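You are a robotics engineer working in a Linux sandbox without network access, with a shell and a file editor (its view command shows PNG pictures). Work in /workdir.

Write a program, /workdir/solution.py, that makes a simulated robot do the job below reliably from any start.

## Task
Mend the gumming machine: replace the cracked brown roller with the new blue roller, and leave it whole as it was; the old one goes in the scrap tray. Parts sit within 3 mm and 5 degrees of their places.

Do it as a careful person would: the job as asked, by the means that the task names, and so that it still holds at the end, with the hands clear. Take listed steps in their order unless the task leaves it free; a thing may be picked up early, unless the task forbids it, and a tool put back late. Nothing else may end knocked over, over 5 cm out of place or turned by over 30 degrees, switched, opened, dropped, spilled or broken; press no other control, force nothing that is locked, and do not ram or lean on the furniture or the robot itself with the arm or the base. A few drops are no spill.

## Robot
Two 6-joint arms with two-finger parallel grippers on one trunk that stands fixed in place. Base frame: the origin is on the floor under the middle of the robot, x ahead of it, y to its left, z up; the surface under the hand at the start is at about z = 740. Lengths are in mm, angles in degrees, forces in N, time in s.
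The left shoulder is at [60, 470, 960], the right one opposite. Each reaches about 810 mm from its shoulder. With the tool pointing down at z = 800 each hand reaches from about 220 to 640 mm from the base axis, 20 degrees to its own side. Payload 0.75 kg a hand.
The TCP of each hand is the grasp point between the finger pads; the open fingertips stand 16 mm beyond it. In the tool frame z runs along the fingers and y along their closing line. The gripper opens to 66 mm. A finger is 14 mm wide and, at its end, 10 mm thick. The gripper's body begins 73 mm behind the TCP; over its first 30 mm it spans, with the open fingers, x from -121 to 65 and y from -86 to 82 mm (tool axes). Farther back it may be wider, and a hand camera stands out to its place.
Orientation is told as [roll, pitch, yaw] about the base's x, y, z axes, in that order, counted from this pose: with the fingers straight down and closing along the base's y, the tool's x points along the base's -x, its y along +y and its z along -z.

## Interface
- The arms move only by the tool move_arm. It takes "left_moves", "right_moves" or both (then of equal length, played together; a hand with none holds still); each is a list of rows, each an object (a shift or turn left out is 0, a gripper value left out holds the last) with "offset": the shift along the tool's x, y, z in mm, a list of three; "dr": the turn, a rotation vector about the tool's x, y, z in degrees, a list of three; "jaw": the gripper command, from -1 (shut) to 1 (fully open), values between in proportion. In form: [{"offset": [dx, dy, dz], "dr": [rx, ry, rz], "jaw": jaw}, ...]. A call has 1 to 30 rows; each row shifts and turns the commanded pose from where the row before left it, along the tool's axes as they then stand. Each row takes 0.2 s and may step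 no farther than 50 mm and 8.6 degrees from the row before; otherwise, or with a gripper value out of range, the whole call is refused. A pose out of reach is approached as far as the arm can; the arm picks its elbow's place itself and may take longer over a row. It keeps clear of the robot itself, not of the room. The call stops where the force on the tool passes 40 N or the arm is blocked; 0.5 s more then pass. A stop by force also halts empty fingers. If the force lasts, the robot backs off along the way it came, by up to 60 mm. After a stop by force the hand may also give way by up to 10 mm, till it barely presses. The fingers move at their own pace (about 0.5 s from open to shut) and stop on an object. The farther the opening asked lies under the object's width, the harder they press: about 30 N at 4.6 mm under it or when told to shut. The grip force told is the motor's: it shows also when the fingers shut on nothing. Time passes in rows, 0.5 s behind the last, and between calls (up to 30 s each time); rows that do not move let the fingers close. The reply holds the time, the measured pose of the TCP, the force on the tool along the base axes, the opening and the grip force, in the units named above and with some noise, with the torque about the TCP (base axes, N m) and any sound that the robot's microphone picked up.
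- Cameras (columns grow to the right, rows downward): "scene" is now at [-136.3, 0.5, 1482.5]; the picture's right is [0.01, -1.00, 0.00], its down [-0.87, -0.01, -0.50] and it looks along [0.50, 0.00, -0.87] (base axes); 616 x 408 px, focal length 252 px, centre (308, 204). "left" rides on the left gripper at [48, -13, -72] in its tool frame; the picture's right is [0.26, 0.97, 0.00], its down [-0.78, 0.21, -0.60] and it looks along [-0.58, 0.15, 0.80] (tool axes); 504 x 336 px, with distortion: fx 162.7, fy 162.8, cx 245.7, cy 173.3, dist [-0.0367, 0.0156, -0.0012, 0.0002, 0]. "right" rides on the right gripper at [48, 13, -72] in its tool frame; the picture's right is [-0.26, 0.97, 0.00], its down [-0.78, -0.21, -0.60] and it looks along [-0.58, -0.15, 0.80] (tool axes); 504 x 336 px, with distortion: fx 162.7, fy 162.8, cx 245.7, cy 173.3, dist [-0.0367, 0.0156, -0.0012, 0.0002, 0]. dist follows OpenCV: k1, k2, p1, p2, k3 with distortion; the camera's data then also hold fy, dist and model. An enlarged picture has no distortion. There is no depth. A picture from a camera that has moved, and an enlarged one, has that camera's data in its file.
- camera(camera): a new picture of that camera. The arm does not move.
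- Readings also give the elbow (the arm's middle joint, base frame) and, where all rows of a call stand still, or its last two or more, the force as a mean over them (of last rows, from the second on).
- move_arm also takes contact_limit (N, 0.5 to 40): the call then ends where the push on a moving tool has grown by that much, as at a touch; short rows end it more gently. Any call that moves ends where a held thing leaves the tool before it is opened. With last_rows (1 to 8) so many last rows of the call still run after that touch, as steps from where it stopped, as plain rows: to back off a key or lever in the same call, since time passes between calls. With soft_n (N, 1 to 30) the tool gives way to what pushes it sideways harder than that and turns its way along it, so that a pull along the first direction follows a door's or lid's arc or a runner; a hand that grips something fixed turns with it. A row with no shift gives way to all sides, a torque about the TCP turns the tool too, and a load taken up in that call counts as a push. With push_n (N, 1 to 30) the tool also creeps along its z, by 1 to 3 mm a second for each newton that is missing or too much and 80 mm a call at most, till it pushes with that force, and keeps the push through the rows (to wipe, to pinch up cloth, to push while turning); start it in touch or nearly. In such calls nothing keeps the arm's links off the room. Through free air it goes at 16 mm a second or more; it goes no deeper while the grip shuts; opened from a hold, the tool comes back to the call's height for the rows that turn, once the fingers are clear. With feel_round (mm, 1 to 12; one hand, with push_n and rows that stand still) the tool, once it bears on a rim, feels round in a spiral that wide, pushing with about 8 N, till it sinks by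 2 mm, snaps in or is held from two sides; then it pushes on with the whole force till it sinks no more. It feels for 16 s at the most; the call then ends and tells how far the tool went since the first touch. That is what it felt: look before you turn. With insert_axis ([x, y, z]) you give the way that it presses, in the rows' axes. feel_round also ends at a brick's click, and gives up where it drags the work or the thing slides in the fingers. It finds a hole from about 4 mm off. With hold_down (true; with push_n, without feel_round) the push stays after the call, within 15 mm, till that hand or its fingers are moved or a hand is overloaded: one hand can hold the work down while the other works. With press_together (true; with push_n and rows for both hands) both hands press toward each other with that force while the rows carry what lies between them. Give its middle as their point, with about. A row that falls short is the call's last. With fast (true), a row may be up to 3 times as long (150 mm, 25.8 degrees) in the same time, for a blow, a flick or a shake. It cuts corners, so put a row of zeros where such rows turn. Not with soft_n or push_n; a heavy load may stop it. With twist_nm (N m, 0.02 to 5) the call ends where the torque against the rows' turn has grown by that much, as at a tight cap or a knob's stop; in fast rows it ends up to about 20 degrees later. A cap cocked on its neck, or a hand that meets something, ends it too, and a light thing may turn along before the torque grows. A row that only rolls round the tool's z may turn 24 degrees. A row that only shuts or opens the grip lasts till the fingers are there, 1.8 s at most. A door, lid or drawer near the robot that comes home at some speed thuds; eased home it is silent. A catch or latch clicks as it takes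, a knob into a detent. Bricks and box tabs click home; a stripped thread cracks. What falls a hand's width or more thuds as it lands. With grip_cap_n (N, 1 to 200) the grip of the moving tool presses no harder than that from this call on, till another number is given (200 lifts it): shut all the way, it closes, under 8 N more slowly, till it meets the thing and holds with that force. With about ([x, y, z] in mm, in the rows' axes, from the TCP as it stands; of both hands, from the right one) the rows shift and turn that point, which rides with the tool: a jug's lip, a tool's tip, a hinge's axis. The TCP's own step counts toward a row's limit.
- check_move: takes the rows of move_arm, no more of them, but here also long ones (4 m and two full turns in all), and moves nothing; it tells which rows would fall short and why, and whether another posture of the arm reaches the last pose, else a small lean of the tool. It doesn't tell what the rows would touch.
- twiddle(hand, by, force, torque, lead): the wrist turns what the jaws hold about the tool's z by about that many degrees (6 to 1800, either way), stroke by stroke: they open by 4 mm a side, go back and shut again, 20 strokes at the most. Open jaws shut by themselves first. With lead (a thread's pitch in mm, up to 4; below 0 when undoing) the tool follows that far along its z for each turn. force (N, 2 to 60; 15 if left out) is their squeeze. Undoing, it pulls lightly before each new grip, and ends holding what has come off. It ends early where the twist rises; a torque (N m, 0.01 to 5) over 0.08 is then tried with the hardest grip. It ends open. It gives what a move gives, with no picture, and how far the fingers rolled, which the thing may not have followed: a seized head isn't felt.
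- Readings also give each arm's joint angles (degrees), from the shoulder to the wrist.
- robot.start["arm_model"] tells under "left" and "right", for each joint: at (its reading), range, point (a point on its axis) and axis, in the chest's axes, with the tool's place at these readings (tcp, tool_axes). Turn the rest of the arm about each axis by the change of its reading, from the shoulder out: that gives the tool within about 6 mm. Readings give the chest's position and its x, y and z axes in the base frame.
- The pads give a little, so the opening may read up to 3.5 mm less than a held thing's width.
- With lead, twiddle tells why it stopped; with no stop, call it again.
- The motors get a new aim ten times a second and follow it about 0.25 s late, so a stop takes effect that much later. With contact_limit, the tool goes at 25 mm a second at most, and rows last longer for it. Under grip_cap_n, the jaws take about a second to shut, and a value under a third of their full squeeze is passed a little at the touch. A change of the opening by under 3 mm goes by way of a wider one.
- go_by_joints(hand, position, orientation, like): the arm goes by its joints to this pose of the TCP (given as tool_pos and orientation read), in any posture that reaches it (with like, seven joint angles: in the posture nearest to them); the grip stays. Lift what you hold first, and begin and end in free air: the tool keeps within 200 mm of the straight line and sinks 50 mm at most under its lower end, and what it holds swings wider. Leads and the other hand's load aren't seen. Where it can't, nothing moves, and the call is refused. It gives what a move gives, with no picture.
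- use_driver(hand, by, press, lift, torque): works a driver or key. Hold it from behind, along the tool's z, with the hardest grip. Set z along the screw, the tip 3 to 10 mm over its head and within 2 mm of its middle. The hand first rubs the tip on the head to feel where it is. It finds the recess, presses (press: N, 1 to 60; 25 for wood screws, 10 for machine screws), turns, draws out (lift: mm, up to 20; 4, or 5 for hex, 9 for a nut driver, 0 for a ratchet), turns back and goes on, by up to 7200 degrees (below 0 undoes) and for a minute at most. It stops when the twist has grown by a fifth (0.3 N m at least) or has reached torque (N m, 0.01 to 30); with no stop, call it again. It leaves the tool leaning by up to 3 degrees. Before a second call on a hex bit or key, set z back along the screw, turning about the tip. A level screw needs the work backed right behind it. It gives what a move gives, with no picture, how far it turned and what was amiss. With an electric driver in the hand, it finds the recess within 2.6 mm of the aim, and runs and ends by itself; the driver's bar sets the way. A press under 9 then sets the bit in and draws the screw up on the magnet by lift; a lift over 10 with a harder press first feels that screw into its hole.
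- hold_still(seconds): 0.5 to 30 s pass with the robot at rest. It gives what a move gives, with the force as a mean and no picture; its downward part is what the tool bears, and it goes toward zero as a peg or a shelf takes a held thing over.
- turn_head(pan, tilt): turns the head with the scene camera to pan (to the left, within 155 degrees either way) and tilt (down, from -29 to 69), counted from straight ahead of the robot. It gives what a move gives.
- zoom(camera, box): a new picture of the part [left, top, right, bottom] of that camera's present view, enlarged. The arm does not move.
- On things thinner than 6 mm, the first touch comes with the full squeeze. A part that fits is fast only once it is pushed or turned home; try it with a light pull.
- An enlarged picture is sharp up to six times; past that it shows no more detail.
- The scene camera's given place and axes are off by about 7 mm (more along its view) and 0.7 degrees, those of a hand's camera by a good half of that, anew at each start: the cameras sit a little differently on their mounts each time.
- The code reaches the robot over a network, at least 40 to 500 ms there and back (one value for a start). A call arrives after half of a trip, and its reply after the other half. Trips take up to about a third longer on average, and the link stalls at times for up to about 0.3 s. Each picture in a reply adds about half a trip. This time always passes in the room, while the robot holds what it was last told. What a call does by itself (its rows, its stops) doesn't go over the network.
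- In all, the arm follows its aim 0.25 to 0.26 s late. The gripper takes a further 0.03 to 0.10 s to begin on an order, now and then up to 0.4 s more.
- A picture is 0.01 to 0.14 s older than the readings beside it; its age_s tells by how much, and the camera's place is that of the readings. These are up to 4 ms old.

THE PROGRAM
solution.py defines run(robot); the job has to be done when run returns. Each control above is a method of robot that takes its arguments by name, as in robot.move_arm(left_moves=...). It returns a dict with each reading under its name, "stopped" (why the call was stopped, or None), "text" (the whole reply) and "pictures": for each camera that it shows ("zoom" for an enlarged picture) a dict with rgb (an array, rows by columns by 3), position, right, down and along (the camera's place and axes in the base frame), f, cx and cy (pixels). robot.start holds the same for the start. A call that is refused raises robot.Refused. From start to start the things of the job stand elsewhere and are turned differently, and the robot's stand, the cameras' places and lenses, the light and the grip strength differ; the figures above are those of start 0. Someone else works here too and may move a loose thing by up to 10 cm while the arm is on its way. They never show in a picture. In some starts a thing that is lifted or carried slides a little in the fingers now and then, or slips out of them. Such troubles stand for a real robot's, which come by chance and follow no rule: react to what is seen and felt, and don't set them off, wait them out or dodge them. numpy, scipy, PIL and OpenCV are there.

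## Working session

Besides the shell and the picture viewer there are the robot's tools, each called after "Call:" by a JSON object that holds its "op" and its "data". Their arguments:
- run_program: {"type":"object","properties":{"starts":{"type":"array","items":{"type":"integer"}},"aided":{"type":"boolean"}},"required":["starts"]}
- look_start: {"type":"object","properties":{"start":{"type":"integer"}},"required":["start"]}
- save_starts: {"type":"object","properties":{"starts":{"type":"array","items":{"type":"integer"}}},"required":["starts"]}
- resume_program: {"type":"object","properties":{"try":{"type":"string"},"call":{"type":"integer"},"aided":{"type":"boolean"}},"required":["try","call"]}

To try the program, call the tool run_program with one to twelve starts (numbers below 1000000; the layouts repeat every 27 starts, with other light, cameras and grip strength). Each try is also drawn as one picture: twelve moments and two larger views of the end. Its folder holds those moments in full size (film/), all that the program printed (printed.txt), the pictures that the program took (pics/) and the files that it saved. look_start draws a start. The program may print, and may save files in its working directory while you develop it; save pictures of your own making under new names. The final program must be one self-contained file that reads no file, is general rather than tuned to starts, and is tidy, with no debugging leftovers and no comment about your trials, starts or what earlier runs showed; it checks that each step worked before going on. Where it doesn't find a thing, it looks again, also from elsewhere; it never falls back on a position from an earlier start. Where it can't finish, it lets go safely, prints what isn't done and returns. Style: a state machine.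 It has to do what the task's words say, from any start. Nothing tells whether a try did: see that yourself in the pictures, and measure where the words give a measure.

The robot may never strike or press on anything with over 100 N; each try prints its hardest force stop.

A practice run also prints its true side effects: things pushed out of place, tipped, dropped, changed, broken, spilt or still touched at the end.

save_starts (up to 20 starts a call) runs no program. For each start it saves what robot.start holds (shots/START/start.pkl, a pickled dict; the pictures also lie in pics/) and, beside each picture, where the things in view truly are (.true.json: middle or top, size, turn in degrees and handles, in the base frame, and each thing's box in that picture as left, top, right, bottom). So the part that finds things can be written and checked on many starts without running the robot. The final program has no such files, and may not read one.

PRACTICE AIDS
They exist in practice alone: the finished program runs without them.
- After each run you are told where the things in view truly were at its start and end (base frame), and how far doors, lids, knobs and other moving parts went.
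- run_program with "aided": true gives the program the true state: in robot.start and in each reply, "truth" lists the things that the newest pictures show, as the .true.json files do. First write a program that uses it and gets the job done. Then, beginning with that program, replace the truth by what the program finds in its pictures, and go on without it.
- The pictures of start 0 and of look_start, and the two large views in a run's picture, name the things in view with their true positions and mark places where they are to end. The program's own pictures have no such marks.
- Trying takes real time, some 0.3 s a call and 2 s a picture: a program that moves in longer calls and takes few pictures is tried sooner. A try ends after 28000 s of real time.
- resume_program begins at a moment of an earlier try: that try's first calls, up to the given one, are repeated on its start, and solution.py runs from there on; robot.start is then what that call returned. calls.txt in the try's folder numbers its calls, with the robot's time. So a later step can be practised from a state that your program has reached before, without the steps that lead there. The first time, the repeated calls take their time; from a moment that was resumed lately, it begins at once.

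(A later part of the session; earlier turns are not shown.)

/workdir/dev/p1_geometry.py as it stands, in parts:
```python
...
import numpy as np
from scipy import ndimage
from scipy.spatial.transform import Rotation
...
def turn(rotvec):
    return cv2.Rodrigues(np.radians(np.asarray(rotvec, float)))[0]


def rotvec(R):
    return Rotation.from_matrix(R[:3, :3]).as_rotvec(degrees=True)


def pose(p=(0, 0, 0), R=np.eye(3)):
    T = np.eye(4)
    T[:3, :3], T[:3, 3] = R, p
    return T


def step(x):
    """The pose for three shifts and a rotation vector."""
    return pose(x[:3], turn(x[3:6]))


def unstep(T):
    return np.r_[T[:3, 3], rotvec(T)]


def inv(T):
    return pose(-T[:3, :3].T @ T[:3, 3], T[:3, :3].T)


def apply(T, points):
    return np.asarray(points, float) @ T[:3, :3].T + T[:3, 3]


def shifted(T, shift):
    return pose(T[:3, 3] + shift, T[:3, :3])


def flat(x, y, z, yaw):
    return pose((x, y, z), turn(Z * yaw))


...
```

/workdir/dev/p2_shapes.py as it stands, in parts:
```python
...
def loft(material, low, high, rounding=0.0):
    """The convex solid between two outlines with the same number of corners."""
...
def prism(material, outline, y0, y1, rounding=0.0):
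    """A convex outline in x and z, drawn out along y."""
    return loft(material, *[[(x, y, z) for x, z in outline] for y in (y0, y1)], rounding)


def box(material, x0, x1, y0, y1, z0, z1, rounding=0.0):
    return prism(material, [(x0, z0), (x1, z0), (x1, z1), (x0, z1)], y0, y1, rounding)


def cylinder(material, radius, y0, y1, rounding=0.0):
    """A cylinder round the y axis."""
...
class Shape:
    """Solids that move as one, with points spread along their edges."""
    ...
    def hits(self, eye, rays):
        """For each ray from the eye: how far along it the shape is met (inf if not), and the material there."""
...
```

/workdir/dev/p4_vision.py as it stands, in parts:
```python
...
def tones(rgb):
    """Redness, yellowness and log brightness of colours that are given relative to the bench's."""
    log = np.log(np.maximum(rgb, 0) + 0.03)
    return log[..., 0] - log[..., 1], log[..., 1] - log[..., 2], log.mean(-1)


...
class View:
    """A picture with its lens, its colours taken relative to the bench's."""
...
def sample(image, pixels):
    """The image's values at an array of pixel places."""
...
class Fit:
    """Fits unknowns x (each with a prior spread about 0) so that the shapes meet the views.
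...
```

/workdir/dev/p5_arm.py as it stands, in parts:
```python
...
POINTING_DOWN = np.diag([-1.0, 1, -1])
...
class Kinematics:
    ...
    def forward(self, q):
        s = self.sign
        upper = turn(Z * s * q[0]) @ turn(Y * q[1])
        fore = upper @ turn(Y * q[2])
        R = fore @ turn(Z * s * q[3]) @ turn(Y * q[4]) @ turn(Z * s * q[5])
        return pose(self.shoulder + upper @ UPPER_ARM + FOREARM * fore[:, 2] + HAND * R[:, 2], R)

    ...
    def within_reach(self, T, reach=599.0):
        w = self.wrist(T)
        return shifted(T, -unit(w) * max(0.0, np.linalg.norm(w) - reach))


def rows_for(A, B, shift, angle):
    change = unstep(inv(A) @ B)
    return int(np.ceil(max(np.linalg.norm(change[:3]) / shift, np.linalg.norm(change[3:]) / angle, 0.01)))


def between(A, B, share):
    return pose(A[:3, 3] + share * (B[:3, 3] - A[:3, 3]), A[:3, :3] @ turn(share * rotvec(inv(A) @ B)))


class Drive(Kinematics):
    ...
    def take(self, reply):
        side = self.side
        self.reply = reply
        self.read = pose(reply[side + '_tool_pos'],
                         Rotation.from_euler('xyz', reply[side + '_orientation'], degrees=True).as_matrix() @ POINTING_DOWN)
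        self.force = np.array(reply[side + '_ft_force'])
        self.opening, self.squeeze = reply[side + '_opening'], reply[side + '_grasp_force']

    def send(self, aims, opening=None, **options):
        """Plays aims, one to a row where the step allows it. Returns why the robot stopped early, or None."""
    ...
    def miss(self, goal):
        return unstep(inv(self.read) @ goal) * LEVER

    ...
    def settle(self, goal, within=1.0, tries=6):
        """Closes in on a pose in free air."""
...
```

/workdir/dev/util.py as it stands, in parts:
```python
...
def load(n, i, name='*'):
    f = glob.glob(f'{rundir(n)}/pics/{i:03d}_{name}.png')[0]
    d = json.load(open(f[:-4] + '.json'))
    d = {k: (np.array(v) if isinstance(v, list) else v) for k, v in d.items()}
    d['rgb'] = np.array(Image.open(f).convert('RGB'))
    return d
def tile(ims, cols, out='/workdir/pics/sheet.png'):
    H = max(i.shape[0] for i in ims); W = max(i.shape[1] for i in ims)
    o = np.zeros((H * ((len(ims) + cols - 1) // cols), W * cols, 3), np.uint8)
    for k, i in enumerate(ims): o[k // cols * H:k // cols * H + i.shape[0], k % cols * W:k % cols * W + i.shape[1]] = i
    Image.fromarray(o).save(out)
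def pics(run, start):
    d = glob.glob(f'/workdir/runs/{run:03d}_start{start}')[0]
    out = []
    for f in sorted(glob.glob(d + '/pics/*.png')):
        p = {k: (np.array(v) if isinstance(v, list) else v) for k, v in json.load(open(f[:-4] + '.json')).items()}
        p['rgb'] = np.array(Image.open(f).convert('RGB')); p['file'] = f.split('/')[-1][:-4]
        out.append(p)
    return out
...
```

```bash
cd /workdir/dev && cat > p3_models.py <<'EOF'


# ---------------------------------------------------------------- the things of the job

D0 = dict(px=55, py=139, pz=6, yi=97, yo=113, xo=32, xi=9.5, top=130, co=5, coz=5, ci=4, ciz=6, panx=47, pany=94, panz=20,
          capx=19, capy=12, cap0=130, cap1=146, capr=2, plx=9, ply=8, rl=88, col=93, colr=11, bur=7.5, buy=113, shr=4.5, pr=9, fx=14, fz=9, f0=92, f1=95, bx=9, bz=9, by=113,
          seat=38, rx=115, ry=85, rz=8, ryi=60, ryo=70, rtop=21, nb=5, nt=16, npitch=75, rend=113, tx=145, ty=65, tz=35, tw=3)
def models(D):
    g = type('D', (), D); S = (1, -1)
    fr = [box('green', -g.px, g.px, -g.py, g.py, 0, g.pz, 0.8), box('metal', -g.panx, g.panx, -g.pany, g.pany, g.pz, g.panz)]
    fr[1].edges = []
    for sx in S:
        for sy in S:
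            fr.append(prism('green', [(sx * x, z) for x, z in [(g.xi, g.pz), (g.xo, g.pz), (g.xo, g.top - g.coz), (g.xo - g.co, g.top), (g.xi + g.ci, g.top), (g.xi, g.top - g.ciz)]], sy * g.yi, sy * g.yo))
    for sy in S: fr.append(box('green', -g.xi, g.xi, sy * g.yi, sy * g.yo, g.pz, g.seat))
    def roller(m, r):
        s = [cylinder(m, r, -g.rl, g.rl, 1.5)]
        for sy in S: s += [cylinder('metal', g.colr, sy * g.rl, sy * g.col), cylinder('brass', g.bur, sy * g.col, sy * g.buy), cylinder('metal', g.shr, sy * g.buy, sy * 120)]
        return Shape(s)
    pipe = [cylinder('white', g.pr, -g.f0, g.f0)]
    for sy in S: pipe += [box('white', -g.fx, g.fx, sy * g.f0, sy * g.f1, -g.fz, g.fz), box('white', -g.bx, g.bx, sy * g.f1, sy * g.by, -g.bz, g.bz)]
    cap = Shape([box('red', -g.capx, g.capx, -g.capy, g.capy, g.cap0 - 134, g.cap1 - 134, g.capr), box('red', -g.plx, g.plx, -g.ply, g.ply, -12, g.cap0 - 134)], 3)
    rest = [box('wood', -g.rx, g.rx, -g.ry, g.ry, 0, g.rz)]
    for sx in S:
        for sy in S:
            for a, b, c, d in ((g.nb, g.npitch - g.nb, g.npitch - g.nt, g.nt), (g.npitch + g.nb, g.rend, g.rend, g.npitch + g.nt)):
                rest.append(prism('wood', [(sx * a, g.rz), (sx * b, g.rz), (sx * c, g.rtop), (sx * d, g.rtop)], sy * g.ryi, sy * g.ryo))
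    tray = [box('yellow', -g.tx, g.tx, -g.ty, g.ty, 0, 4)]
    for s in S:
        tray += [box('yellow', -g.tx + 8, g.tx - 8, s * (g.ty - g.tw), s * g.ty, 4, g.tz), box('yellow', s * (g.tx - g.tw), s * g.tx, -g.ty + 8, g.ty - 8, 4, g.tz)]
    tray[0].edges = []
    return dict(frame=Shape(fr), brown=roller('brown', 18), blue=roller('blue', 18), steel=roller('metal', 15), pipe=Shape(pipe), capL=cap, capR=cap, rest=Shape(rest), tray=Shape(tray))
SHAPES = models(D0)
SEAT = dict(frame=pose(), brown=pose([0, 0, 46]), blue=pose([0, 0, 46]), steel=pose([0, 0, 79]), pipe=pose([0, 0, 113]), capL=pose([0, 105, 134]), capR=pose([0, -105, 134]))


def finger_tip(side):
    """The last 30 mm of a finger as the hand's camera sees it; its pad lies at y = 0."""
    tip = loft('black', [(8, 0, 15.7), (-1.9, 0, 15.7), (-1.9, side * 1.5, 15.7), (8, side * 1.5, 15.7)],
               [(14, side * 3, -14), (-12.5, side * 3, -14), (-12.5, side * 15, -14), (14, side * 15, -14)])
    tip.edges = [(*edge[:5], False) for edge in tip.edges if max(edge[0][2], edge[1][2]) > 0]
    return Shape([tip], 1.0)


def finger(side):
    return Shape([finger_tip(side).solids[0],
                  loft('black', [(14, side * 3, -14), (-12.5, side * 3, -14), (-12.5, side * 15, -14), (14, side * 15, -14)],
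                       [(24, side * 12, -73), (-24, side * 12, -73), (-24, side * 45, -73), (24, side * 45, -73)])])


def gripper_body(sign):
    return Shape([box('black', -36, 36, -66, 66, -105, -73), box('black', -121, -36, -25, 25, -135, -73),
                  box('black', 36, 65, sign * 13 - 14, sign * 13 + 14, -100, -73), box('black', -36, 36, -36, 36, -230, -105)])
EOF
cat > p6_hand.py <<'EOF'


class Hand(Drive):
    """An arm with what its camera has shown of where the fingers truly are."""

    OFFSETS = np.array([1, 1.5, 2.5, 2.5, 3, 3.5])            # spread of the joints' zero errors
    LOCAL = np.diag([1.5, 1.5, 1.5, 0.4, 0.4, 0.4]) ** 2      # and of what they leave unexplained

    def __init__(self, robot, side):
        super().__init__(robot, side)
        self.lens = View(robot.start['pictures'][side], side, 1)
        self.mount = inv(self.read) @ self.lens.told
        self.held, self.grip, self.loads = None, None, 0
        self.sightings = []
        self.note(self.read, self.read, np.diag([10, 10, 10, 30, 30, 30]) ** 2.0)

    def features(self, read):
        q = self.joints(read)
        base = self.forward(q)
        joints = np.array([gap(base, self.forward(q + d)) for d in np.eye(6) * 0.1]).T * 10 * self.OFFSETS
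        R, none = read[:3, :3], np.zeros((3, 3))
        return q, np.hstack([joints, np.block([[2.5 * R, none, np.diag([8, 8, 3])], [none, 0.8 * R, none]])]), self.loads

    def covariance(self, a, b):
        near = np.exp(-np.sum((a[0] - b[0]) ** 2) / 1250) * (1 if a[2] == b[2] else 0.8)
        return a[1] @ b[1].T + self.LOCAL * (near + 0.15 * np.exp(-np.sum((a[0] - b[0]) ** 2) / 18) * (a[2] == b[2]))

    def note(self, read, true, scatter):
        """Takes up that the tool was seen at the true pose while the motors read the other."""
        self.sightings = self.sightings[:1] + self.sightings[1:][-39:]
        self.sightings.append((self.features(read), gap(read, true), scatter + np.diag([0.2] * 3 + [0.06] * 3) ** 2))
        places = [s[0] for s in self.sightings]
        table = np.block([[self.covariance(a, b) for b in places] for a in places])
        self.inverse = np.linalg.inv(table + linalg.block_diag(*[s[2] for s in self.sightings]))
        self.weights = self.inverse @ np.concatenate([s[1] for s in self.sightings])

    def error(self, read):
        """The expected gap from a pose as read to the true one, and its scatter."""
        here = self.features(read)
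        link = np.hstack([self.covariance(here, s[0]) for s in self.sightings])
        return link @ self.weights, self.covariance(here, here) - link @ self.inverse @ link.T

    @property
    def tool(self):
        return bridged(self.read, self.error(self.read)[0])

    def as_read(self, true):
        read = true
        for _ in range(3):
            read = bridged(true, -self.error(self.within_reach(read))[0])
        return read

    def go(self, *path, pace=35.0, **options):
        """Moves the true tool along straight lines through the poses."""
        reads, last = [], self.tool
        for goal in path:
            count = rows_for(last, goal, 70, 25)
            reads += [self.as_read(between(last, goal, (i + 1) / count)) for i in range(count)]
            last = goal
        return self.run(reads, pace, **options)

    def go_exactly(self, goal, within=1.2, tries=4):
        if np.linalg.norm(self.miss(self.as_read(goal))) > 4:
            stopped = self.go(goal, pace=12)
            if stopped:
                return stopped
        return self.settle(self.as_read(goal), within, tries)
EOF
python - <<'EOF'
s=open('p1_geometry.py').read()
s=s.replace('from scipy import ndimage','from scipy import linalg, ndimage')
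s=s.replace('''def flat(''','''def gap(A, B):
    """The shift and the turn from one pose to another, in the base's axes."""
    return np.r_[B[:3, 3] - A[:3, 3], rotvec(B[:3, :3] @ A[:3, :3].T)]


def bridged(A, gap_):
    return pose(A[:3, 3] + gap_[:3], turn(gap_[3:6]) @ A[:3, :3])


def flat(''')
open('p1_geometry.py','w').write(s)
EOF
cat > p7_world.py <<'EOF'


# ---------------------------------------------------------------- what is where

BENCH = 740.0


class World:
    """Keeps the poses of the things and brings them up to date from pictures."""

    def __init__(self, robot, hands):
        self.robot, self.hands, self.poses = robot, hands, {}
        self.lens = View(robot.start['pictures']['scene'], 'scene', 1)
        self.scene_error = np.eye(4)
        self.colour = {}

    def camera(self, name):
        if name == 'scene':
            return self.scene_error @ self.lens.told
        return self.hands[name].tool @ self.hands[name].mount

    def bodies(self, poses, tools):
        """The shapes and poses of everything known, the grippers included."""
        shapes, frames = {name: SHAPES[name] for name in poses}, dict(poses)
        for side, tool in tools.items():
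            hand = self.hands[side]
            frames[side] = tool @ hand.mount
            for name, shape, shift in ((' +', FINGERS[1], 0.5), (' -', FINGERS[-1], -0.5), (' body', BODIES[side], 0)):
                shapes[side + name], frames[side + name] = shape, tool @ pose(Y * shift * hand.opening)
        return shapes, frames

    def now(self):
        tools = {side: hand.tool for side, hand in self.hands.items()}
        for side, hand in self.hands.items():
            if hand.held:
                self.poses[hand.held] = tools[side] @ hand.grip
        return tools

    def bench_colour(self, camera, picture, eye):
        """The bench's colour in a picture, from the spots where nothing known covers it."""
        view = View(picture, camera, 1)
        pixels = np.stack(np.meshgrid(*[np.linspace(4, n - 5, 30) for n in view.size]), -1).reshape(-1, 2)
        rays = np.c_[(pixels - view.centre) / view.f, np.ones(len(pixels))] @ eye[:3, :3].T
        spots = eye[:3, 3] + rays * ((BENCH - eye[2, 3]) / np.minimum(rays[:, 2:], -1e-3))
        colours = sample(picture['rgb'].astype(np.float32), pixels)
        middle = self.poses['frame'][:3, 3]
        bare = (np.abs(spots[:, 0] - middle[0]) < 150) & (np.abs(spots[:, 1] - middle[1] - 100) < 400)
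        shapes, frames = self.bodies(self.poses, self.now())
        for name, shape in shapes.items():
            T = inv(frames[name])
            bare &= shape.hits(apply(T, eye[:3, 3]), rays @ T[:3, :3].T)[0] == np.inf
        known = self.colour.get(camera, self.colour.get('scene'))
        if known is not None:
            red, yellow, light = tones(colours / known)
            bare &= (np.hypot(red, yellow) < 0.3) & (light > -0.7)
        if bare.sum() < 12:
            return known
        colours = colours[bare]
        self.colour[camera] = np.median(colours[colours.mean(1) >= np.percentile(colours.mean(1), 35)], 0)
        return self.colour[camera]

    def snap(self, camera, points, margin=1.25, most=6.0):
        """A picture enlarged on some points."""
        lens, eye = self.lens if camera == 'scene' else self.hands[camera].lens, self.camera(camera)
        pixels = np.clip(lens.pixels(apply(inv(eye), points)), 0, lens.size)
        half = lens.size / 2 * np.clip(np.max(np.ptp(pixels, axis=0) * margin / lens.size), 1 / most, 0.8)
        middle = np.clip((pixels.min(0) + pixels.max(0)) / 2, half, lens.size - half)
        reply = self.robot.zoom(camera=camera, box=[float(v) for v in (*(middle - half), *(middle + half))])
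        for hand in self.hands.values():
            hand.take(reply)
        picture = reply['pictures']['zoom']
        return View(picture, camera, self.bench_colour(camera, picture, self.camera(camera)))

    def fit(self, views, hand, loose, fixed=(), rough=True, slack=1.5):
        """Fits the hand's pose and those of the loose things (each with its spreads) to the views."""
        tools = self.now()
        root = np.linalg.cholesky(hand.error(hand.read)[1] * slack ** 2 + np.diag([0.6] * 3 + [0.2] * 3) ** 2) if hand else None
        free = {name: np.flatnonzero(spread) for name, spread in loose.items()}
        spread = np.concatenate([np.ones(6 if hand else 0), *[np.asarray(loose[n], float)[free[n]] for n in loose]])

        def place(x):
            poses, moved = dict(self.poses), dict(tools)
            if hand:
                moved[hand.side], x = bridged(tools[hand.side], root @ x[:6]), x[6:]
                if hand.held:
                    poses[hand.held] = moved[hand.side] @ hand.grip
            for name, index in free.items():
                change = np.zeros(6)
                change[index], x = x[:len(index)], x[len(index):]
                poses[name] = poses[name] @ step(change)
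            frames = self.bodies(poses, moved)[1]
            frames['scene'] = self.camera('scene')
            return frames

        fit = Fit(views, self.bodies(self.poses, tools)[0], [*loose, *fixed], place, spread, rough)
        fit.loose = list(loose)
        if hand:
            fit.tool = fit.frames[hand.side + ' body']
            fit.scatter = root @ np.linalg.inv(fit.information)[:6, :6] @ root.T
        return fit

    def accept(self, fit, hand):
        if hand:
            hand.note(hand.read, fit.tool, fit.scatter)
        for name in fit.loose:
            self.poses[name] = fit.frames[name]
            if hand and name == hand.held:
                hand.grip = inv(fit.tool) @ fit.frames[name]


FINGERS = {side: finger(side) for side in (1, -1)}
BODIES = {'left': gripper_body(-1), 'right': gripper_body(1)}
EOF
cat > devlog.py <<'EOF'


import pickle, time
np.set_printoptions(precision=1, suppress=True, linewidth=200)
class Logged:
    def __init__(s, robot):
        s.r, s.start, s.Refused, s.log, s.n = robot, robot.start, robot.Refused, [], 0
    def __getattr__(s, name):
        def call(**kw):
            r = getattr(s.r, name)(**kw); s.n += 1
            s.log.append((name, kw, {k: v for k, v in r.items() if k not in ('pictures',)})); return r
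        return call
_draws = []
def save_fit(fit, tag):
    ims = []
    n = 0
    for v in fit.views:
        im = np.clip(v.rgb * [200, 185, 165], 0, 255).astype(np.uint8).copy()
        for e in getattr(fit, 'sets', []):
            if e.view is v:
                for i, (p, r) in enumerate(zip(e.pixel, e.run)):
                    good = fit.quality[n + i] > .12 and abs(fit.miss[n + i]) < 1.5
                    c = (0, 255, 0) if good else (0, 120, 255) if e.hidden[i] else (255, 0, 255)
                    a, b = (p - .25 * r) * 16, (p + .25 * r) * 16
                    cv2.line(im, tuple(a.astype(int)), tuple(b.astype(int)), c, 1, cv2.LINE_AA, 4)
                n += len(e.pixel)
        cv2.putText(im, tag, (4, 16), 0, .5, (255, 255, 0), 1)
        cv2.imwrite('fit%03d.jpg' % len(_draws), im[..., ::-1]); _draws.append(tag)
EOF
cat > exp10.py <<'EOF'
def grasp(s, al, be): return turn(Y * -be) @ turn(X * s * al) @ turn(Z * 90 * s) @ POINTING_DOWN
def calibrate(W, a):
    reply = W.robot.zoom(camera=a.side, box=[150, 90, 350, 223]); a.take(reply)
    v = View(reply['pictures']['zoom'], 'c', [200, 185, 165]); op = a.opening; mo = a.mount
    F = Fit([v], {'a': finger_tip(1), 'b': finger_tip(-1)}, ['a', 'b'], lambda x: {'c': step(x) @ mo, 'a': pose([0, op / 2, 0]), 'b': pose([0, -op / 2, 0])}, [4, 4, 4, .2, .2, .2])
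    a.mount = step(F.x) @ mo; print('mount', F.x[:3]); save_fit(F, 'mount')
FITS = []
def look(W, a, loose, tag, scene=None, pts=None):
    M = W.poses['frame']
    views = [W.snap(a.side, apply(a.tool, [(-120, 0, 0), (40, 0, 20), (0, 50, 0), (0, -50, 0)]) if pts is None else pts)]
    if scene is not None: views.append(W.snap('scene', scene))
    F = W.fit(views, a, loose, [n for n in W.poses if n not in loose and n in SEAT and n != 'blue']); save_fit(F, tag)
    print(tag, 'tool', gap(a.tool, F.tool), {n: unstep(inv(W.poses[n]) @ F.frames[n]) for n in loose}, ' '.join('%s%.2f' % (k[:2], v) for k, v in F.support.items() if F.count[k] > 3))
    FITS.append((tag, views, F.frames)); W.accept(F, a)
def show(a, tag): print(tag, 'F', a.force, 'op', a.opening, a.squeeze, a.reply['stopped'], a.reply.get('sound'), a.reply['text'][-60:] if 'ound' in a.reply['text'] else '')
def run(robot):
    robot = Logged(robot)
    try: work(robot)
    finally: pickle.dump((robot.log, [(t, [(v.rgb.astype(np.float16), v.camera, v.f, v.centre) for v in vs], fr) for t, vs, fr in FITS]), open('log.pkl', 'wb'))
def work(robot):
    M = pose(np.array([t for t in robot.start['truth'] if t['name'] == 'steel roller'][0]['centre']) - [0, 0, 79])
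    A = {h: Hand(robot, h) for h in ('left', 'right')}; W = World(robot, A)
    for n in SEAT:
        if n != 'blue': W.poses[n] = M @ SEAT[n]
    home = {h: pose([250, -a.sign * 400, 1050], turn(Z * 20 * a.sign) @ POINTING_DOWN) for h, a in A.items()}
    for h, a in A.items(): a.run([home[h]])
    corners = apply(M, SHAPES['frame'].corners)
    v = W.snap('scene', corners); C = v.told
    sh = {n: SHAPES[n] for n in W.poses}
    F = Fit([v], sh, list(sh), lambda x: {**W.poses, 'scene': C @ step(x)}, [6, 6, 8, .7, .7, .7]); save_fit(F, 'scene')
    W.scene_error = F.frames['scene'] @ inv(C); print('scene', F.x)
    a = A['right']
    a.go(pose([400, -250, 1000], grasp(1, 0, 0))); calibrate(W, a)
    def pick(name, G, up, close=0, op=66):
        T = W.poses[name] @ G
        a.go(shifted(T, Z * (up + 30)), shifted(T, Z * up), opening=op); look(W, a, {}, name + ' above')
        a.go_exactly(shifted(T, Z * 20)); look(W, a, {}, name + ' near', corners)
        a.go(T, pace=8); a.settle(a.as_read(T), 1.2, 3)
        a.send([a.aim] * 3, opening=close); show(a, 'shut')
        a.held, a.grip = name, inv(G); a.loads += 1
        return T
    for name, al, spot in (('capR', 0, (-100, -110)), ('capL', 15, (-100, -50))):
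        G = pose([0, 0, 14], grasp(1, al, 0))
        T = pick(name, G, 45)
        for dz in (5, 10, 20, 40):
            a.go(shifted(T, Z * dz), pace=5, free=False); show(a, 'pull%d %.1f' % (dz, a.tool[2, 3] - T[2, 3]))
        look(W, a, {name: [2, .5, 2, 1, 4, 1][:0] + [.5, 2, 2, 4, 1, 1]}, name + ' held', apply(W.poses[name], SHAPES[name].corners * 3))
        P = M @ pose([*spot, 12]) @ inv(a.grip)
        a.go(shifted(P, Z * 160), shifted(P, Z * 25)); look(W, a, {name: [.5, 1, 1, 2, 1, 1]}, 'park', apply(W.poses[name], SHAPES[name].corners * 3))
        P = M @ pose([*spot, 12]) @ inv(a.grip)
        a.go(shifted(P, -Z * 2), pace=5, free=False); show(a, 'down %.1f' % (a.tool[2, 3] - P[2, 3]))
        a.send([a.aim] * 2, opening=55); W.now(); a.held = None; a.loads += 1
        a.go(shifted(P, Z * 40), pace=15); look(W, a, {name: [2, 2, 1, 2, 2, 3]}, 'parked', apply(W.poses[name], SHAPES[name].corners * 3))
        a.go(shifted(P, Z * 190))
    for name, spot, h in (('pipe', (-100, 110), 9), ('steel', (110, -20), 15), ('brown', None, 0)):
        G = pose([0, -10, 2], grasp(1, 18, 5))
        T = pick(name, G, 60 if name == 'pipe' else 90, op=50 if name == 'pipe' else 60)
        up = 150 - SEAT[name][2, 3]
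        for dz in (10, up):
            a.go(shifted(T, Z * dz), pace=8, free=False); show(a, 'pull%d %.1f' % (dz, a.tool[2, 3] - T[2, 3]))
        look(W, a, {name: [.5, 3, 2, 2, 3 * (name == 'pipe'), .5]}, name + ' held', corners)
        W.snap('scene', apply(M, [(0, 105, 100), (0, 105, 170)])); W.snap('scene', apply(M, [(0, -105, 100), (0, -105, 170)]))
        W.snap('right', apply(M, [(30, 105, 100), (-30, 105, 170)]))
        if spot is None: break
        P = M @ pose([*spot, h]) @ inv(a.grip)
        if name == 'pipe': P = M @ flat(-120, 40, 9, 0) @ inv(a.grip)
        if name == 'steel': P = M @ pose([0, 0, 0]) @ pose([105, -60, h]) @ pose(R=turn(Y * -25)) @ inv(a.grip)
        if name == 'pipe': P = M @ flat(-150, 0, 9, 0) @ inv(a.grip)
        a.go(shifted(T, Z * (up + 30)), shifted(P, Z * 170), shifted(P, Z * 20)); 
        a.go(shifted(P, -Z * 3), pace=5, free=False); show(a, 'down %.1f' % (a.tool[2, 3] - P[2, 3]))
        a.send([a.aim] * 4, opening=a.opening + 12); W.now(); a.held = None; a.loads += 1
        a.go(shifted(P, Z * 50), pace=15); look(W, a, {name: [4, 4, 1, 1, 0, 2]}, 'parked', apply(W.poses[name], SHAPES[name].corners))
        a.go(shifted(P, Z * 200))
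    a.go(shifted(a.tool, Z * 60), pose([420, -330, 960], grasp(1, 0, 0)))
    W.snap('scene', corners); W.snap('scene', apply(a.tool, [(-130, 0, 0), (130, 0, 0), (0, 0, -200)]))
    b = A['left']
    for yaw, al in ((-90, 25), (-40, 10)):
        b.go(pose(M[:3, 3] + [-30, 190, 200], turn(Z * (yaw + 90)) @ grasp(-1, al, 0)))
        W.snap('left', apply(M, [(35, 105, 30), (-35, 105, 130)])); W.snap('left', corners)
        W.snap('scene', apply(b.tool, [(-130, 0, 0), (130, 0, 0), (0, 0, -200)]))
EOF
cat p1_geometry.py p2_shapes.py p3_models.py p4_vision.py p5_arm.py p6_hand.py p7_world.py devlog.py exp10.py > ../solution.py; python -c "exec(open('../solution.py').read())"
```

```text
(no output)
```

Call:
{"op": "run_program", "data": {"starts": [2], "aided": true}}

```text
start 2: the program crashed; ended at 5 s after 3 calls; force stops 0; side effects: none; picture: runs/010_start2/film.png
truly, at the start (base frame, mm): new blue roller middle [388.0, 254.0, 770.0], turned -106.0 degrees; steel roller middle [452.0, -55.0, 819.0], turned -90.0 degrees; gum pipe middle [452.0, -55.0, 853.0], turned -90.0 degrees; keeper cap middle [452.0, 50.0, 874.0], turned -90.0 degrees; keeper cap middle [452.0, -160.0, 874.0], turned -90.0 degrees; cracked brown roller middle [452.0, -55.0, 786.0], turned -90.0 degrees; scrap top [426.0, -293.0, 744.0], turned -91.0 degrees; roller rest middle [460.0, 233.0, 750.0], turned -106.0 degrees; scrap tray middle [426.0, -293.0, 757.0], turned -91.0 degrees; leaflet middle [747.0, 54.0, 873.0], turned -86.0 degrees
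truly, at the end (base frame, mm): new blue roller middle [388.0, 254.0, 770.0], turned -106.0 degrees; steel roller middle [452.0, -55.0, 819.0], turned -90.0 degrees; gum pipe middle [452.0, -55.0, 853.0], turned -90.0 degrees; keeper cap middle [452.0, 50.0, 874.0], turned -90.0 degrees; keeper cap middle [452.0, -160.0, 874.0], turned -90.0 degrees; cracked brown roller middle [452.0, -55.0, 786.0], turned -90.0 degrees; scrap top [426.0, -293.0, 744.0], turned -91.0 degrees; scrap tray middle [426.0, -293.0, 757.0], turned -91.0 degrees; test plate middle [377.0, -533.0, 749.0], turned -90.0 degrees; roller rest middle [460.0, 233.0, 750.0], turned -106.0 degrees; head clamp bar middle [502.0, -533.0, 746.0], turned -90.0 degrees
Traceback (most recent call last):
  File "solution.py", line 870, in run
    try: work(robot)
         ~~~~^^^^^^^
  File "solution.py", line 880, in work
    v = W.snap('scene', corners); C = v.told
  File "solution.py", line 782, in snap
    hand.take(reply)
    ~~~~~~~~~^^^^^^^
  File "solution.py", line 564, in take
    self.read = pose(reply[side + '_tool_pos'],
                     ~~~~~^^^^^^^^^^^^^^^^^^^^
KeyError: 'left_tool_pos'
```

```bash
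cd /workdir/dev && python - <<'EOF'
s=open('p7_world.py').read()
s=s.replace('''        for hand in self.hands.values():
            hand.take(reply)
        picture = reply['pictures']['zoom']
''','''        picture = reply['pictures']['zoom']
        if camera != 'scene':
            self.hands[camera].pictured(picture)
''')
open('p7_world.py','w').write(s)
s=open('p6_hand.py').read()
s=s.replace("self.mount = inv(self.read) @ self.lens.told","self.mount = self.told_mount = inv(self.read) @ self.lens.told")
s=s.replace('''    def features(''','''    def pictured(self, picture):
        """A picture's camera data tell how the motors read when it was taken."""
        self.read = View(picture, self.side, 1).told @ inv(self.told_mount)

    def features(''')
open('p6_hand.py','w').write(s)
s=open('exp10.py').read()
s=s.replace("; a.take(reply)","")
open('exp10.py','w').write(s)
EOF
cat > mk.sh <<'EOF'
#!/bin/sh
cd /workdir/dev; cat p1_geometry.py p2_shapes.py p3_models.py p4_vision.py p5_arm.py p6_hand.py p7_world.py "$@" > ../solution.py; python -c "exec(open('../solution.py').read())"
EOF
chmod +x mk.sh; ./mk.sh devlog.py exp10.py; python -c "
import pickle
s=pickle.load(open('/workdir/shots/2/start.pkl','rb')); print(s.keys()); print({k:v for k,v in s['pictures']['right'].items() if k!='rgb'}); print(s['right_tool_pos'],s['right_orientation'])"; cat ../runs/004_start2/pics/012_zoom.json ../runs/004_start2/pics/011_right.json
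```

```text
dict_keys(['stopped', 'text', 'time', 'left_tool_pos', 'left_orientation', 'left_ft_force', 'left_moment', 'left_opening', 'left_grasp_force', 'left_joint angles', 'left_elbow', 'right_tool_pos', 'right_orientation', 'right_ft_force', 'right_moment', 'right_opening', 'right_grasp_force', 'right_joint angles', 'right_elbow', 'chest position', 'chest axes', 'head pan, tilt', 'pictures', 'arm_model'])
{'position': array([ 273.3, -136.4, 1081. ]), 'right': array([ 0.2529,  0.9673, -0.0198]), 'down': array([ 0.782 , -0.1922,  0.5929]), 'along': array([ 0.5697, -0.1653, -0.8051]), 'f': 162.7, 'cx': 245.7, 'cy': 173.3, 'fy': 162.8, 'dist': array([-0.0367,  0.0156, -0.0012,  0.0002,  0.    ]), 'model': 'radial', 'age_s': 0.034}
[320.5, -150.4, 1008.9] [-1.0, 0.6, 0.2]
{"position": [441.0, -348.1, 932.8], "right": [-0.9681, 0.1405, 0.2073], "down": [0.2025, -0.0472, 0.9781], "along": [0.1472, 0.9889, 0.0173], "f": 393.9, "cx": 259.7, "cy": 373.8, "age_s": 0.014}{"position": [441.0, -348.2, 932.9], "right": [-0.9682, 0.14, 0.2072], "down": [0.2024, -0.0469, 0.9782], "along": [0.1467, 0.989, 0.0171], "f": 162.7, "cx": 245.7, "cy": 173.3, "fy": 162.8, "dist": [-0.0367, 0.0156, -0.0012, 0.0002, 0], "model": "radial", "age_s": 0.037}
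```

Call:
{"op": "run_program", "data": {"starts": [2], "aided": true}}

```text
start 2: the program ran to its end; ended at 169 s after 142 calls; force stops 8, the hardest at 55 N; side effects: gm worn is still touched; picture: runs/011_start2/film.png
truly, at the start (base frame, mm): new blue roller middle [388.0, 254.0, 770.0], turned -106.0 degrees; steel roller middle [452.0, -55.0, 819.0], turned -90.0 degrees; gum pipe middle [452.0, -55.0, 853.0], turned -90.0 degrees; keeper cap middle [452.0, 50.0, 874.0], turned -90.0 degrees; keeper cap middle [452.0, -160.0, 874.0], turned -90.0 degrees; cracked brown roller middle [452.0, -55.0, 786.0], turned -90.0 degrees; scrap top [426.0, -293.0, 744.0], turned -91.0 degrees; roller rest middle [460.0, 233.0, 750.0], turned -106.0 degrees; scrap tray middle [426.0, -293.0, 757.0], turned -91.0 degrees; leaflet middle [747.0, 54.0, 873.0], turned -86.0 degrees
truly, at the end (base frame, mm): new blue roller middle [388.0, 254.0, 770.0], turned -106.0 degrees; steel roller middle [659.0, -125.0, 755.0], turned -85.0 degrees; gum pipe middle [307.0, -52.0, 749.0], turned -84.0 degrees; keeper cap middle [350.0, 68.0, 752.0], turned -81.0 degrees; keeper cap middle [358.0, -129.0, 752.0], turned 149.0 degrees; cracked brown roller middle [438.0, -91.0, 902.0], turned -78.0 degrees; scrap top [425.0, -293.0, 744.0], turned -91.0 degrees; roller rest middle [460.0, 233.0, 750.0], turned -106.0 degrees; scrap tray middle [425.0, -293.0, 757.0], turned -91.0 degrees; leaflet middle [752.0, 55.0, 873.0], turned -85.0 degrees
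0.2 -0.1] {'capL': array([-0.7, -1.3, -0.9, -0.1,  0.1, -0.1])} ca0.00 fr0.60 br0.46 st0.32 pi0.59 ca0.00
down 4.5 F [-4.  -1.7  3.2] op 0.1 23.7 None None 
parked tool [ 1.2  0.4 -0.6 -0.3  0.6 -0.3] {'capL': array([0., 0., 0., 0., 0., 0.])} ca0.00 fr0.81 br0.41 st0.36 ca0.01
pipe above tool [-0.2 -1.4 -2.7 -0.3 -0.8 -0.1] {} fr0.64 br0.79 st0.69 pi0.37
pipe near tool [ 0.6 -0.6 -1.2 -0.2 -0.1  0.2] {} fr0.63 br0.67 st0.67 pi0.34 ca0.00 ca0.00
shut F [-3.  -3.9  0.7] op 16.5 32.9 None None 
pull10 3.1 F [ 1.3  2.3 -5.2] op 16.5 32.8 None None 
pull37 28.6 F [ 1.   0.8 -3.7] op 16.5 32.6 None None 
pipe held tool [ 0.4  0.3  0.2  0.2 -0.  -0.4] {'pipe': array([ 0.3,  1.1,  1.3,  3.6,  0.9, -0.6])} pi0.34 fr0.69 br0.72 st0.77 ca0.00 ca0.00
down 12.6 F [-2.4 -2.   1.9] op 16.5 32.8 stopped in row 6 (right hand): the force on the tool passed its limit at 44 N (the readings are from after the stop); the commanded pose is now the measured one None 
parked tool [ 0.9  1.7  0.2  0.1  0.6 -0.2] {'pipe': array([-4.4,  5.9, -0.5, -0.3, -0. ,  3.5])} pi0.53 fr0.81 ca0.00
steel above tool [ 0.2 -1.3 -0.5  0.  -0.  -0.1] {} fr0.72 br0.81 st0.74 pi0.19
steel near tool [-0.4 -0.9 -2.2 -0.1 -0.1  0.1] {} fr0.69 br0.71 st0.64 pi0.04 ca0.00 ca0.00
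shut F [-3.4 -4.   3.5] op 29.4 33.2 None None 
pull10 0.5 F [ 8.8 10.4 -9.9] op 29.4 33.3 None None 
pull71 57.3 F [-0.8  0.5 -7.6] op 29.4 32.7 None None 
steel held tool [ 0.2 -0.2 -0.8 -0.  -0.  -0. ] {'steel': array([ 0.3, -0.4,  1.4,  0.6, -0. ,  0.1])} st0.82 fr0.68 br0.69 pi0.19 ca0.00 ca0.00
down 98.5 F [0.2 1.  4.5] op 29.4 33.2 stopped in row 6 (right hand): the force on the tool passed its limit at 44 N (the readings are from after the stop); the commanded pose is now the measured one None 
parked tool [ 4.1  0.1  3.4 -0.  -0.7 -0.7] {'steel': array([-0. , -2.3, -0.5, -0.4, -0. ,  2.9])} st0.58 fr0.45 br0.58
brown above tool [ 0.2 -1.3 -0.1 -0.2  0.1  0. ] {} fr0.67 br0.73 st0.61 pi0.20
brown near tool [-0.8 -2.7 -1.5  0.3 -0.1  0. ] {} fr0.72 br0.69 ca0.00 ca0.00
shut F [-4.6 -3.   0.9] op 35.4 32.3 None None 
pull10 0.0 F [  7.    7.3 -10.5] op 35.4 33.0 None None 
pull104 34.4 F [-0.2 -1.8 -1.1] op 35.4 33.9 stopped in row 12 (right hand): the force on the tool passed its limit at 40 N (the readings are from after the stop); the commanded pose is now the measured one None 
brown held tool [-0.6 -1.6 -1.3  0.1 -0.  -0.1] {'brown': array([ 0. , -1. ,  1. ,  5.4, -0. , -0. ])} br0.70 fr0.70 st0.31 pi0.10 ca0.00 ca0.00
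```

View /workdir/runs/011_start2/film.png

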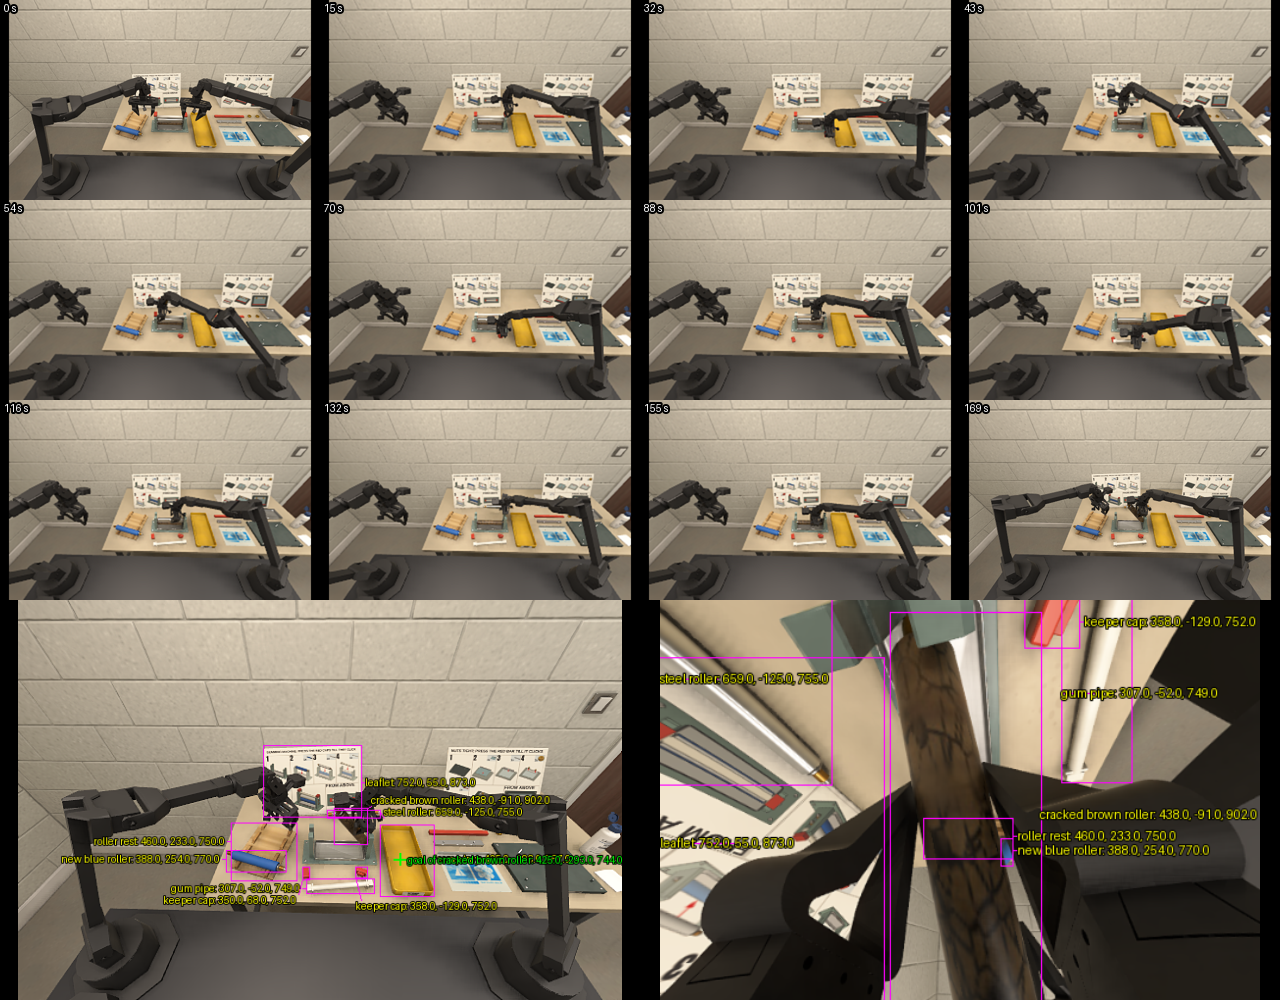

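```bash
cd /workdir/runs/011_start2; head -26 printed.txt | cut -c1-200; ls | tr '\n' ' '; ls pics | grep png | tr '\n' ' '
```

```text
scene [ 0.1  0.7 16.2 -0.3 -0.2  0.2]
mount [ 2.3  1.3 -2. ]
capR above tool [-4.6  0.9  8.8  9.4  4.2 -3.9] {} fr0.58 br0.77 st0.43 pi0.72 ca0.79 ca0.95
capR near tool [-2.1  0.  -1.8  0.5  0.4  0.1] {} fr0.73 br0.64 st0.57 pi0.81 ca0.48 ca0.71
shut F [-0.4 -1.9  0.6] op 36.8 32.7 None None 
pull5 0.0 F [ 4.1  2.3 -3. ] op 36.8 33.1 None None 
pull10 4.2 F [ 1.  -0.4 -3.6] op 36.8 33.3 None None 
pull20 15.6 F [-0.1  0.1 -3.3] op 36.8 32.7 None None 
pull40 35.2 F [ 0.1  1.2 -3.4] op 36.8 33.3 None None 
capR held tool [-0.5  0.3 -0.7  0.   0.1 -0. ] {'capR': array([-0.4,  2.3, -0.5, -3.3,  0.2, -0.1])} ca0.41 fr0.53 br0.78 st0.37 pi0.76 ca0.72
park tool [-2.2  1.5 -0.1  0.1  0.4  0. ] {'capR': array([-2.2,  1.5, -0.3,  0.7,  0.5,  0. ])} ca0.72 fr0.45 br0.55 st0.43 pi0.92
down 31.3 F [-3.1 -0.1  4.3] op 36.8 33.2 stopped in row 5 (right hand): the force on the tool passed its limit at 41 N (the readings are from after the stop); the commanded pose is now the measured o
parked tool [-0.3  0.2  1.7 -0.1  0.2 -0.1] {'capR': array([-0.,  0.,  0., -0.,  0., -0.])} ca0.00 fr0.62 br0.67 st0.33 pi0.88
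capL above tool [ 8.1  6.4 16.5  0.1 -1.1 -0.7] {} fr0.51 st0.40 pi0.63 ca0.57
capL near tool [ 2.5 -0.2  0.9 -0.1 -0.1  0.1] {} fr0.57 br0.52 st0.51 pi0.52 ca0.26 ca0.00
shut F [ 6.7  0.3 -6. ] op 16.1 32.9 None None 
pull5 10.6 F [-4.6 -6.4 -1.4] op 15.5 33.1 stopped in row 4 (right hand): the force on the tool passed its limit at 40 N (the readings are from after the stop); the commanded pose is now the measured 
pull10 14.6 F [11.3  6.8 -3.4] op 15.0 32.9 None None 
pull20 22.7 F [3.6 5.3 1.3] op 0.1 23.0 stopped in row 6 (right hand): the held thing left the tool; the commanded pose is now the measured one None 
pull40 31.0 F [ 2.   2.8 -2. ] op 0.1 23.4 None None 
capL held tool [-8.9 -0.5 -3.2 -0.1  0.7 -0.4] {'capL': array([-9.1, -0.5, -3.2, -0.1,  0.7, -0.4])} ca0.00 fr0.53 br0.75 st0.41 pi0.35
park tool [-0.7 -1.2 -1.  -0.1  0.2 -0.1] {'capL': array([-0.7, -1.3, -0.9, -0.1,  0.1, -0.1])} ca0.00 fr0.60 br0.46 st0.32 pi0.59 ca0.00
down 4.5 F [-4.  -1.7  3.2] op 0.1 23.7 None None 
parked tool [ 1.2  0.4 -0.6 -0.3  0.6 -0.3] {'capL': array([0., 0., 0., 0., 0., 0.])} ca0.00 fr0.81 br0.41 st0.36 ca0.01
pipe above tool [-0.2 -1.4 -2.7 -0.3 -0.8 -0.1] {} fr0.64 br0.79 st0.69 pi0.37
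pipe near tool [ 0.6 -0.6 -1.2 -0.2 -0.1  0.2] {} fr0.63 br0.67 st0.67 pi0.34 ca0.00 ca0.00
calls.txt film film.png fit000.jpg fit001.jpg fit002.jpg fit003.jpg fit004.jpg fit005.jpg fit006.jpg fit007.jpg fit008.jpg fit009.jpg fit010.jpg fit011.jpg fit012.jpg fit013.jpg fit014.jpg fit015.jpg fit016.jpg fit017.jpg fit018.jpg fit019.jpg fit020.jpg fit021.jpg fit022.jpg fit023.jpg fit024.jpg fit025.jpg fit026.jpg fit027.jpg fit028.jpg fit029.jpg fit030.jpg fit031.jpg fit032.jpg fit033.jpg fit034.jpg fit035.jpg fit036.jpg fit037.jpg fit038.jpg log.pkl pics printed.txt solution.py 000_left.png 000_right.png 000_scene.png 003_zoom.png 006_zoom.png 008_zoom.png 015_zoom.png 016_zoom.png 026_zoom.png 027_zoom.png 030_zoom.png 031_zoom.png 035_zoom.png 036_zoom.png 041_zoom.png 048_zoom.png 049_zoom.png 061_zoom.png 062_zoom.png 065_zoom.png 066_zoom.png 071_zoom.png 072_zoom.png 076_zoom.png 079_zoom.png 080_zoom.png 090_zoom.png 091_zoom.png 092_zoom.png 093_zoom.png 094_zoom.png 100_zoom.png 101_zoom.png 105_zoom.png 112_zoom.png 113_zoom.png 119_zoom.png 120_zoom.png 121_zoom.png 122_zoom.png 123_zoom.png 129_zoom.png 130_zoom.png 134_zoom.png 141_zoom.png 142_zoom.png 150_zoom.png 151_zoom.png 152_zoom.png 153_zoom.png 154_zoom.png 156_zoom.png 157_zoom.png 160_zoom.png 161_zoom.png 162_zoom.png 164_zoom.png 165_zoom.png 166_zoom.png 
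```

```bash
cd /workdir/dev && cat > fs.py <<'EOF'
import sys,glob,cv2,numpy as np
from util import tile
run,start,cols,scale=int(sys.argv[1]),sys.argv[2],int(sys.argv[3]),float(sys.argv[4])
d=f'/workdir/runs/{run:03d}_start{start}'; ims=[]
for a in sys.argv[5:]:
    if a[0]=='p': fs=glob.glob(f'{d}/pics/{int(a[1:]):03d}_*.png')
    elif '-' in a: fs=[f'{d}/fit{i:03d}.jpg' for i in range(int(a.split('-')[0]),int(a.split('-')[1])+1)]
    else: fs=[f'{d}/fit{int(a):03d}.jpg']
    for f in fs:
        im=cv2.imread(f)
        if im is None: continue
        im=cv2.resize(im[...,::-1],(int(504*scale),int(334*scale)),interpolation=cv2.INTER_AREA if scale<1 else cv2.INTER_CUBIC)
        cv2.putText(im,f.split('/')[-1][:6],(4,im.shape[0]-5),0,.45,(0,255,255),1); ims.append(im)
tile(ims,cols)
EOF
python fs.py 11 2 4 0.95 0-15
```

```text
(no output)
```

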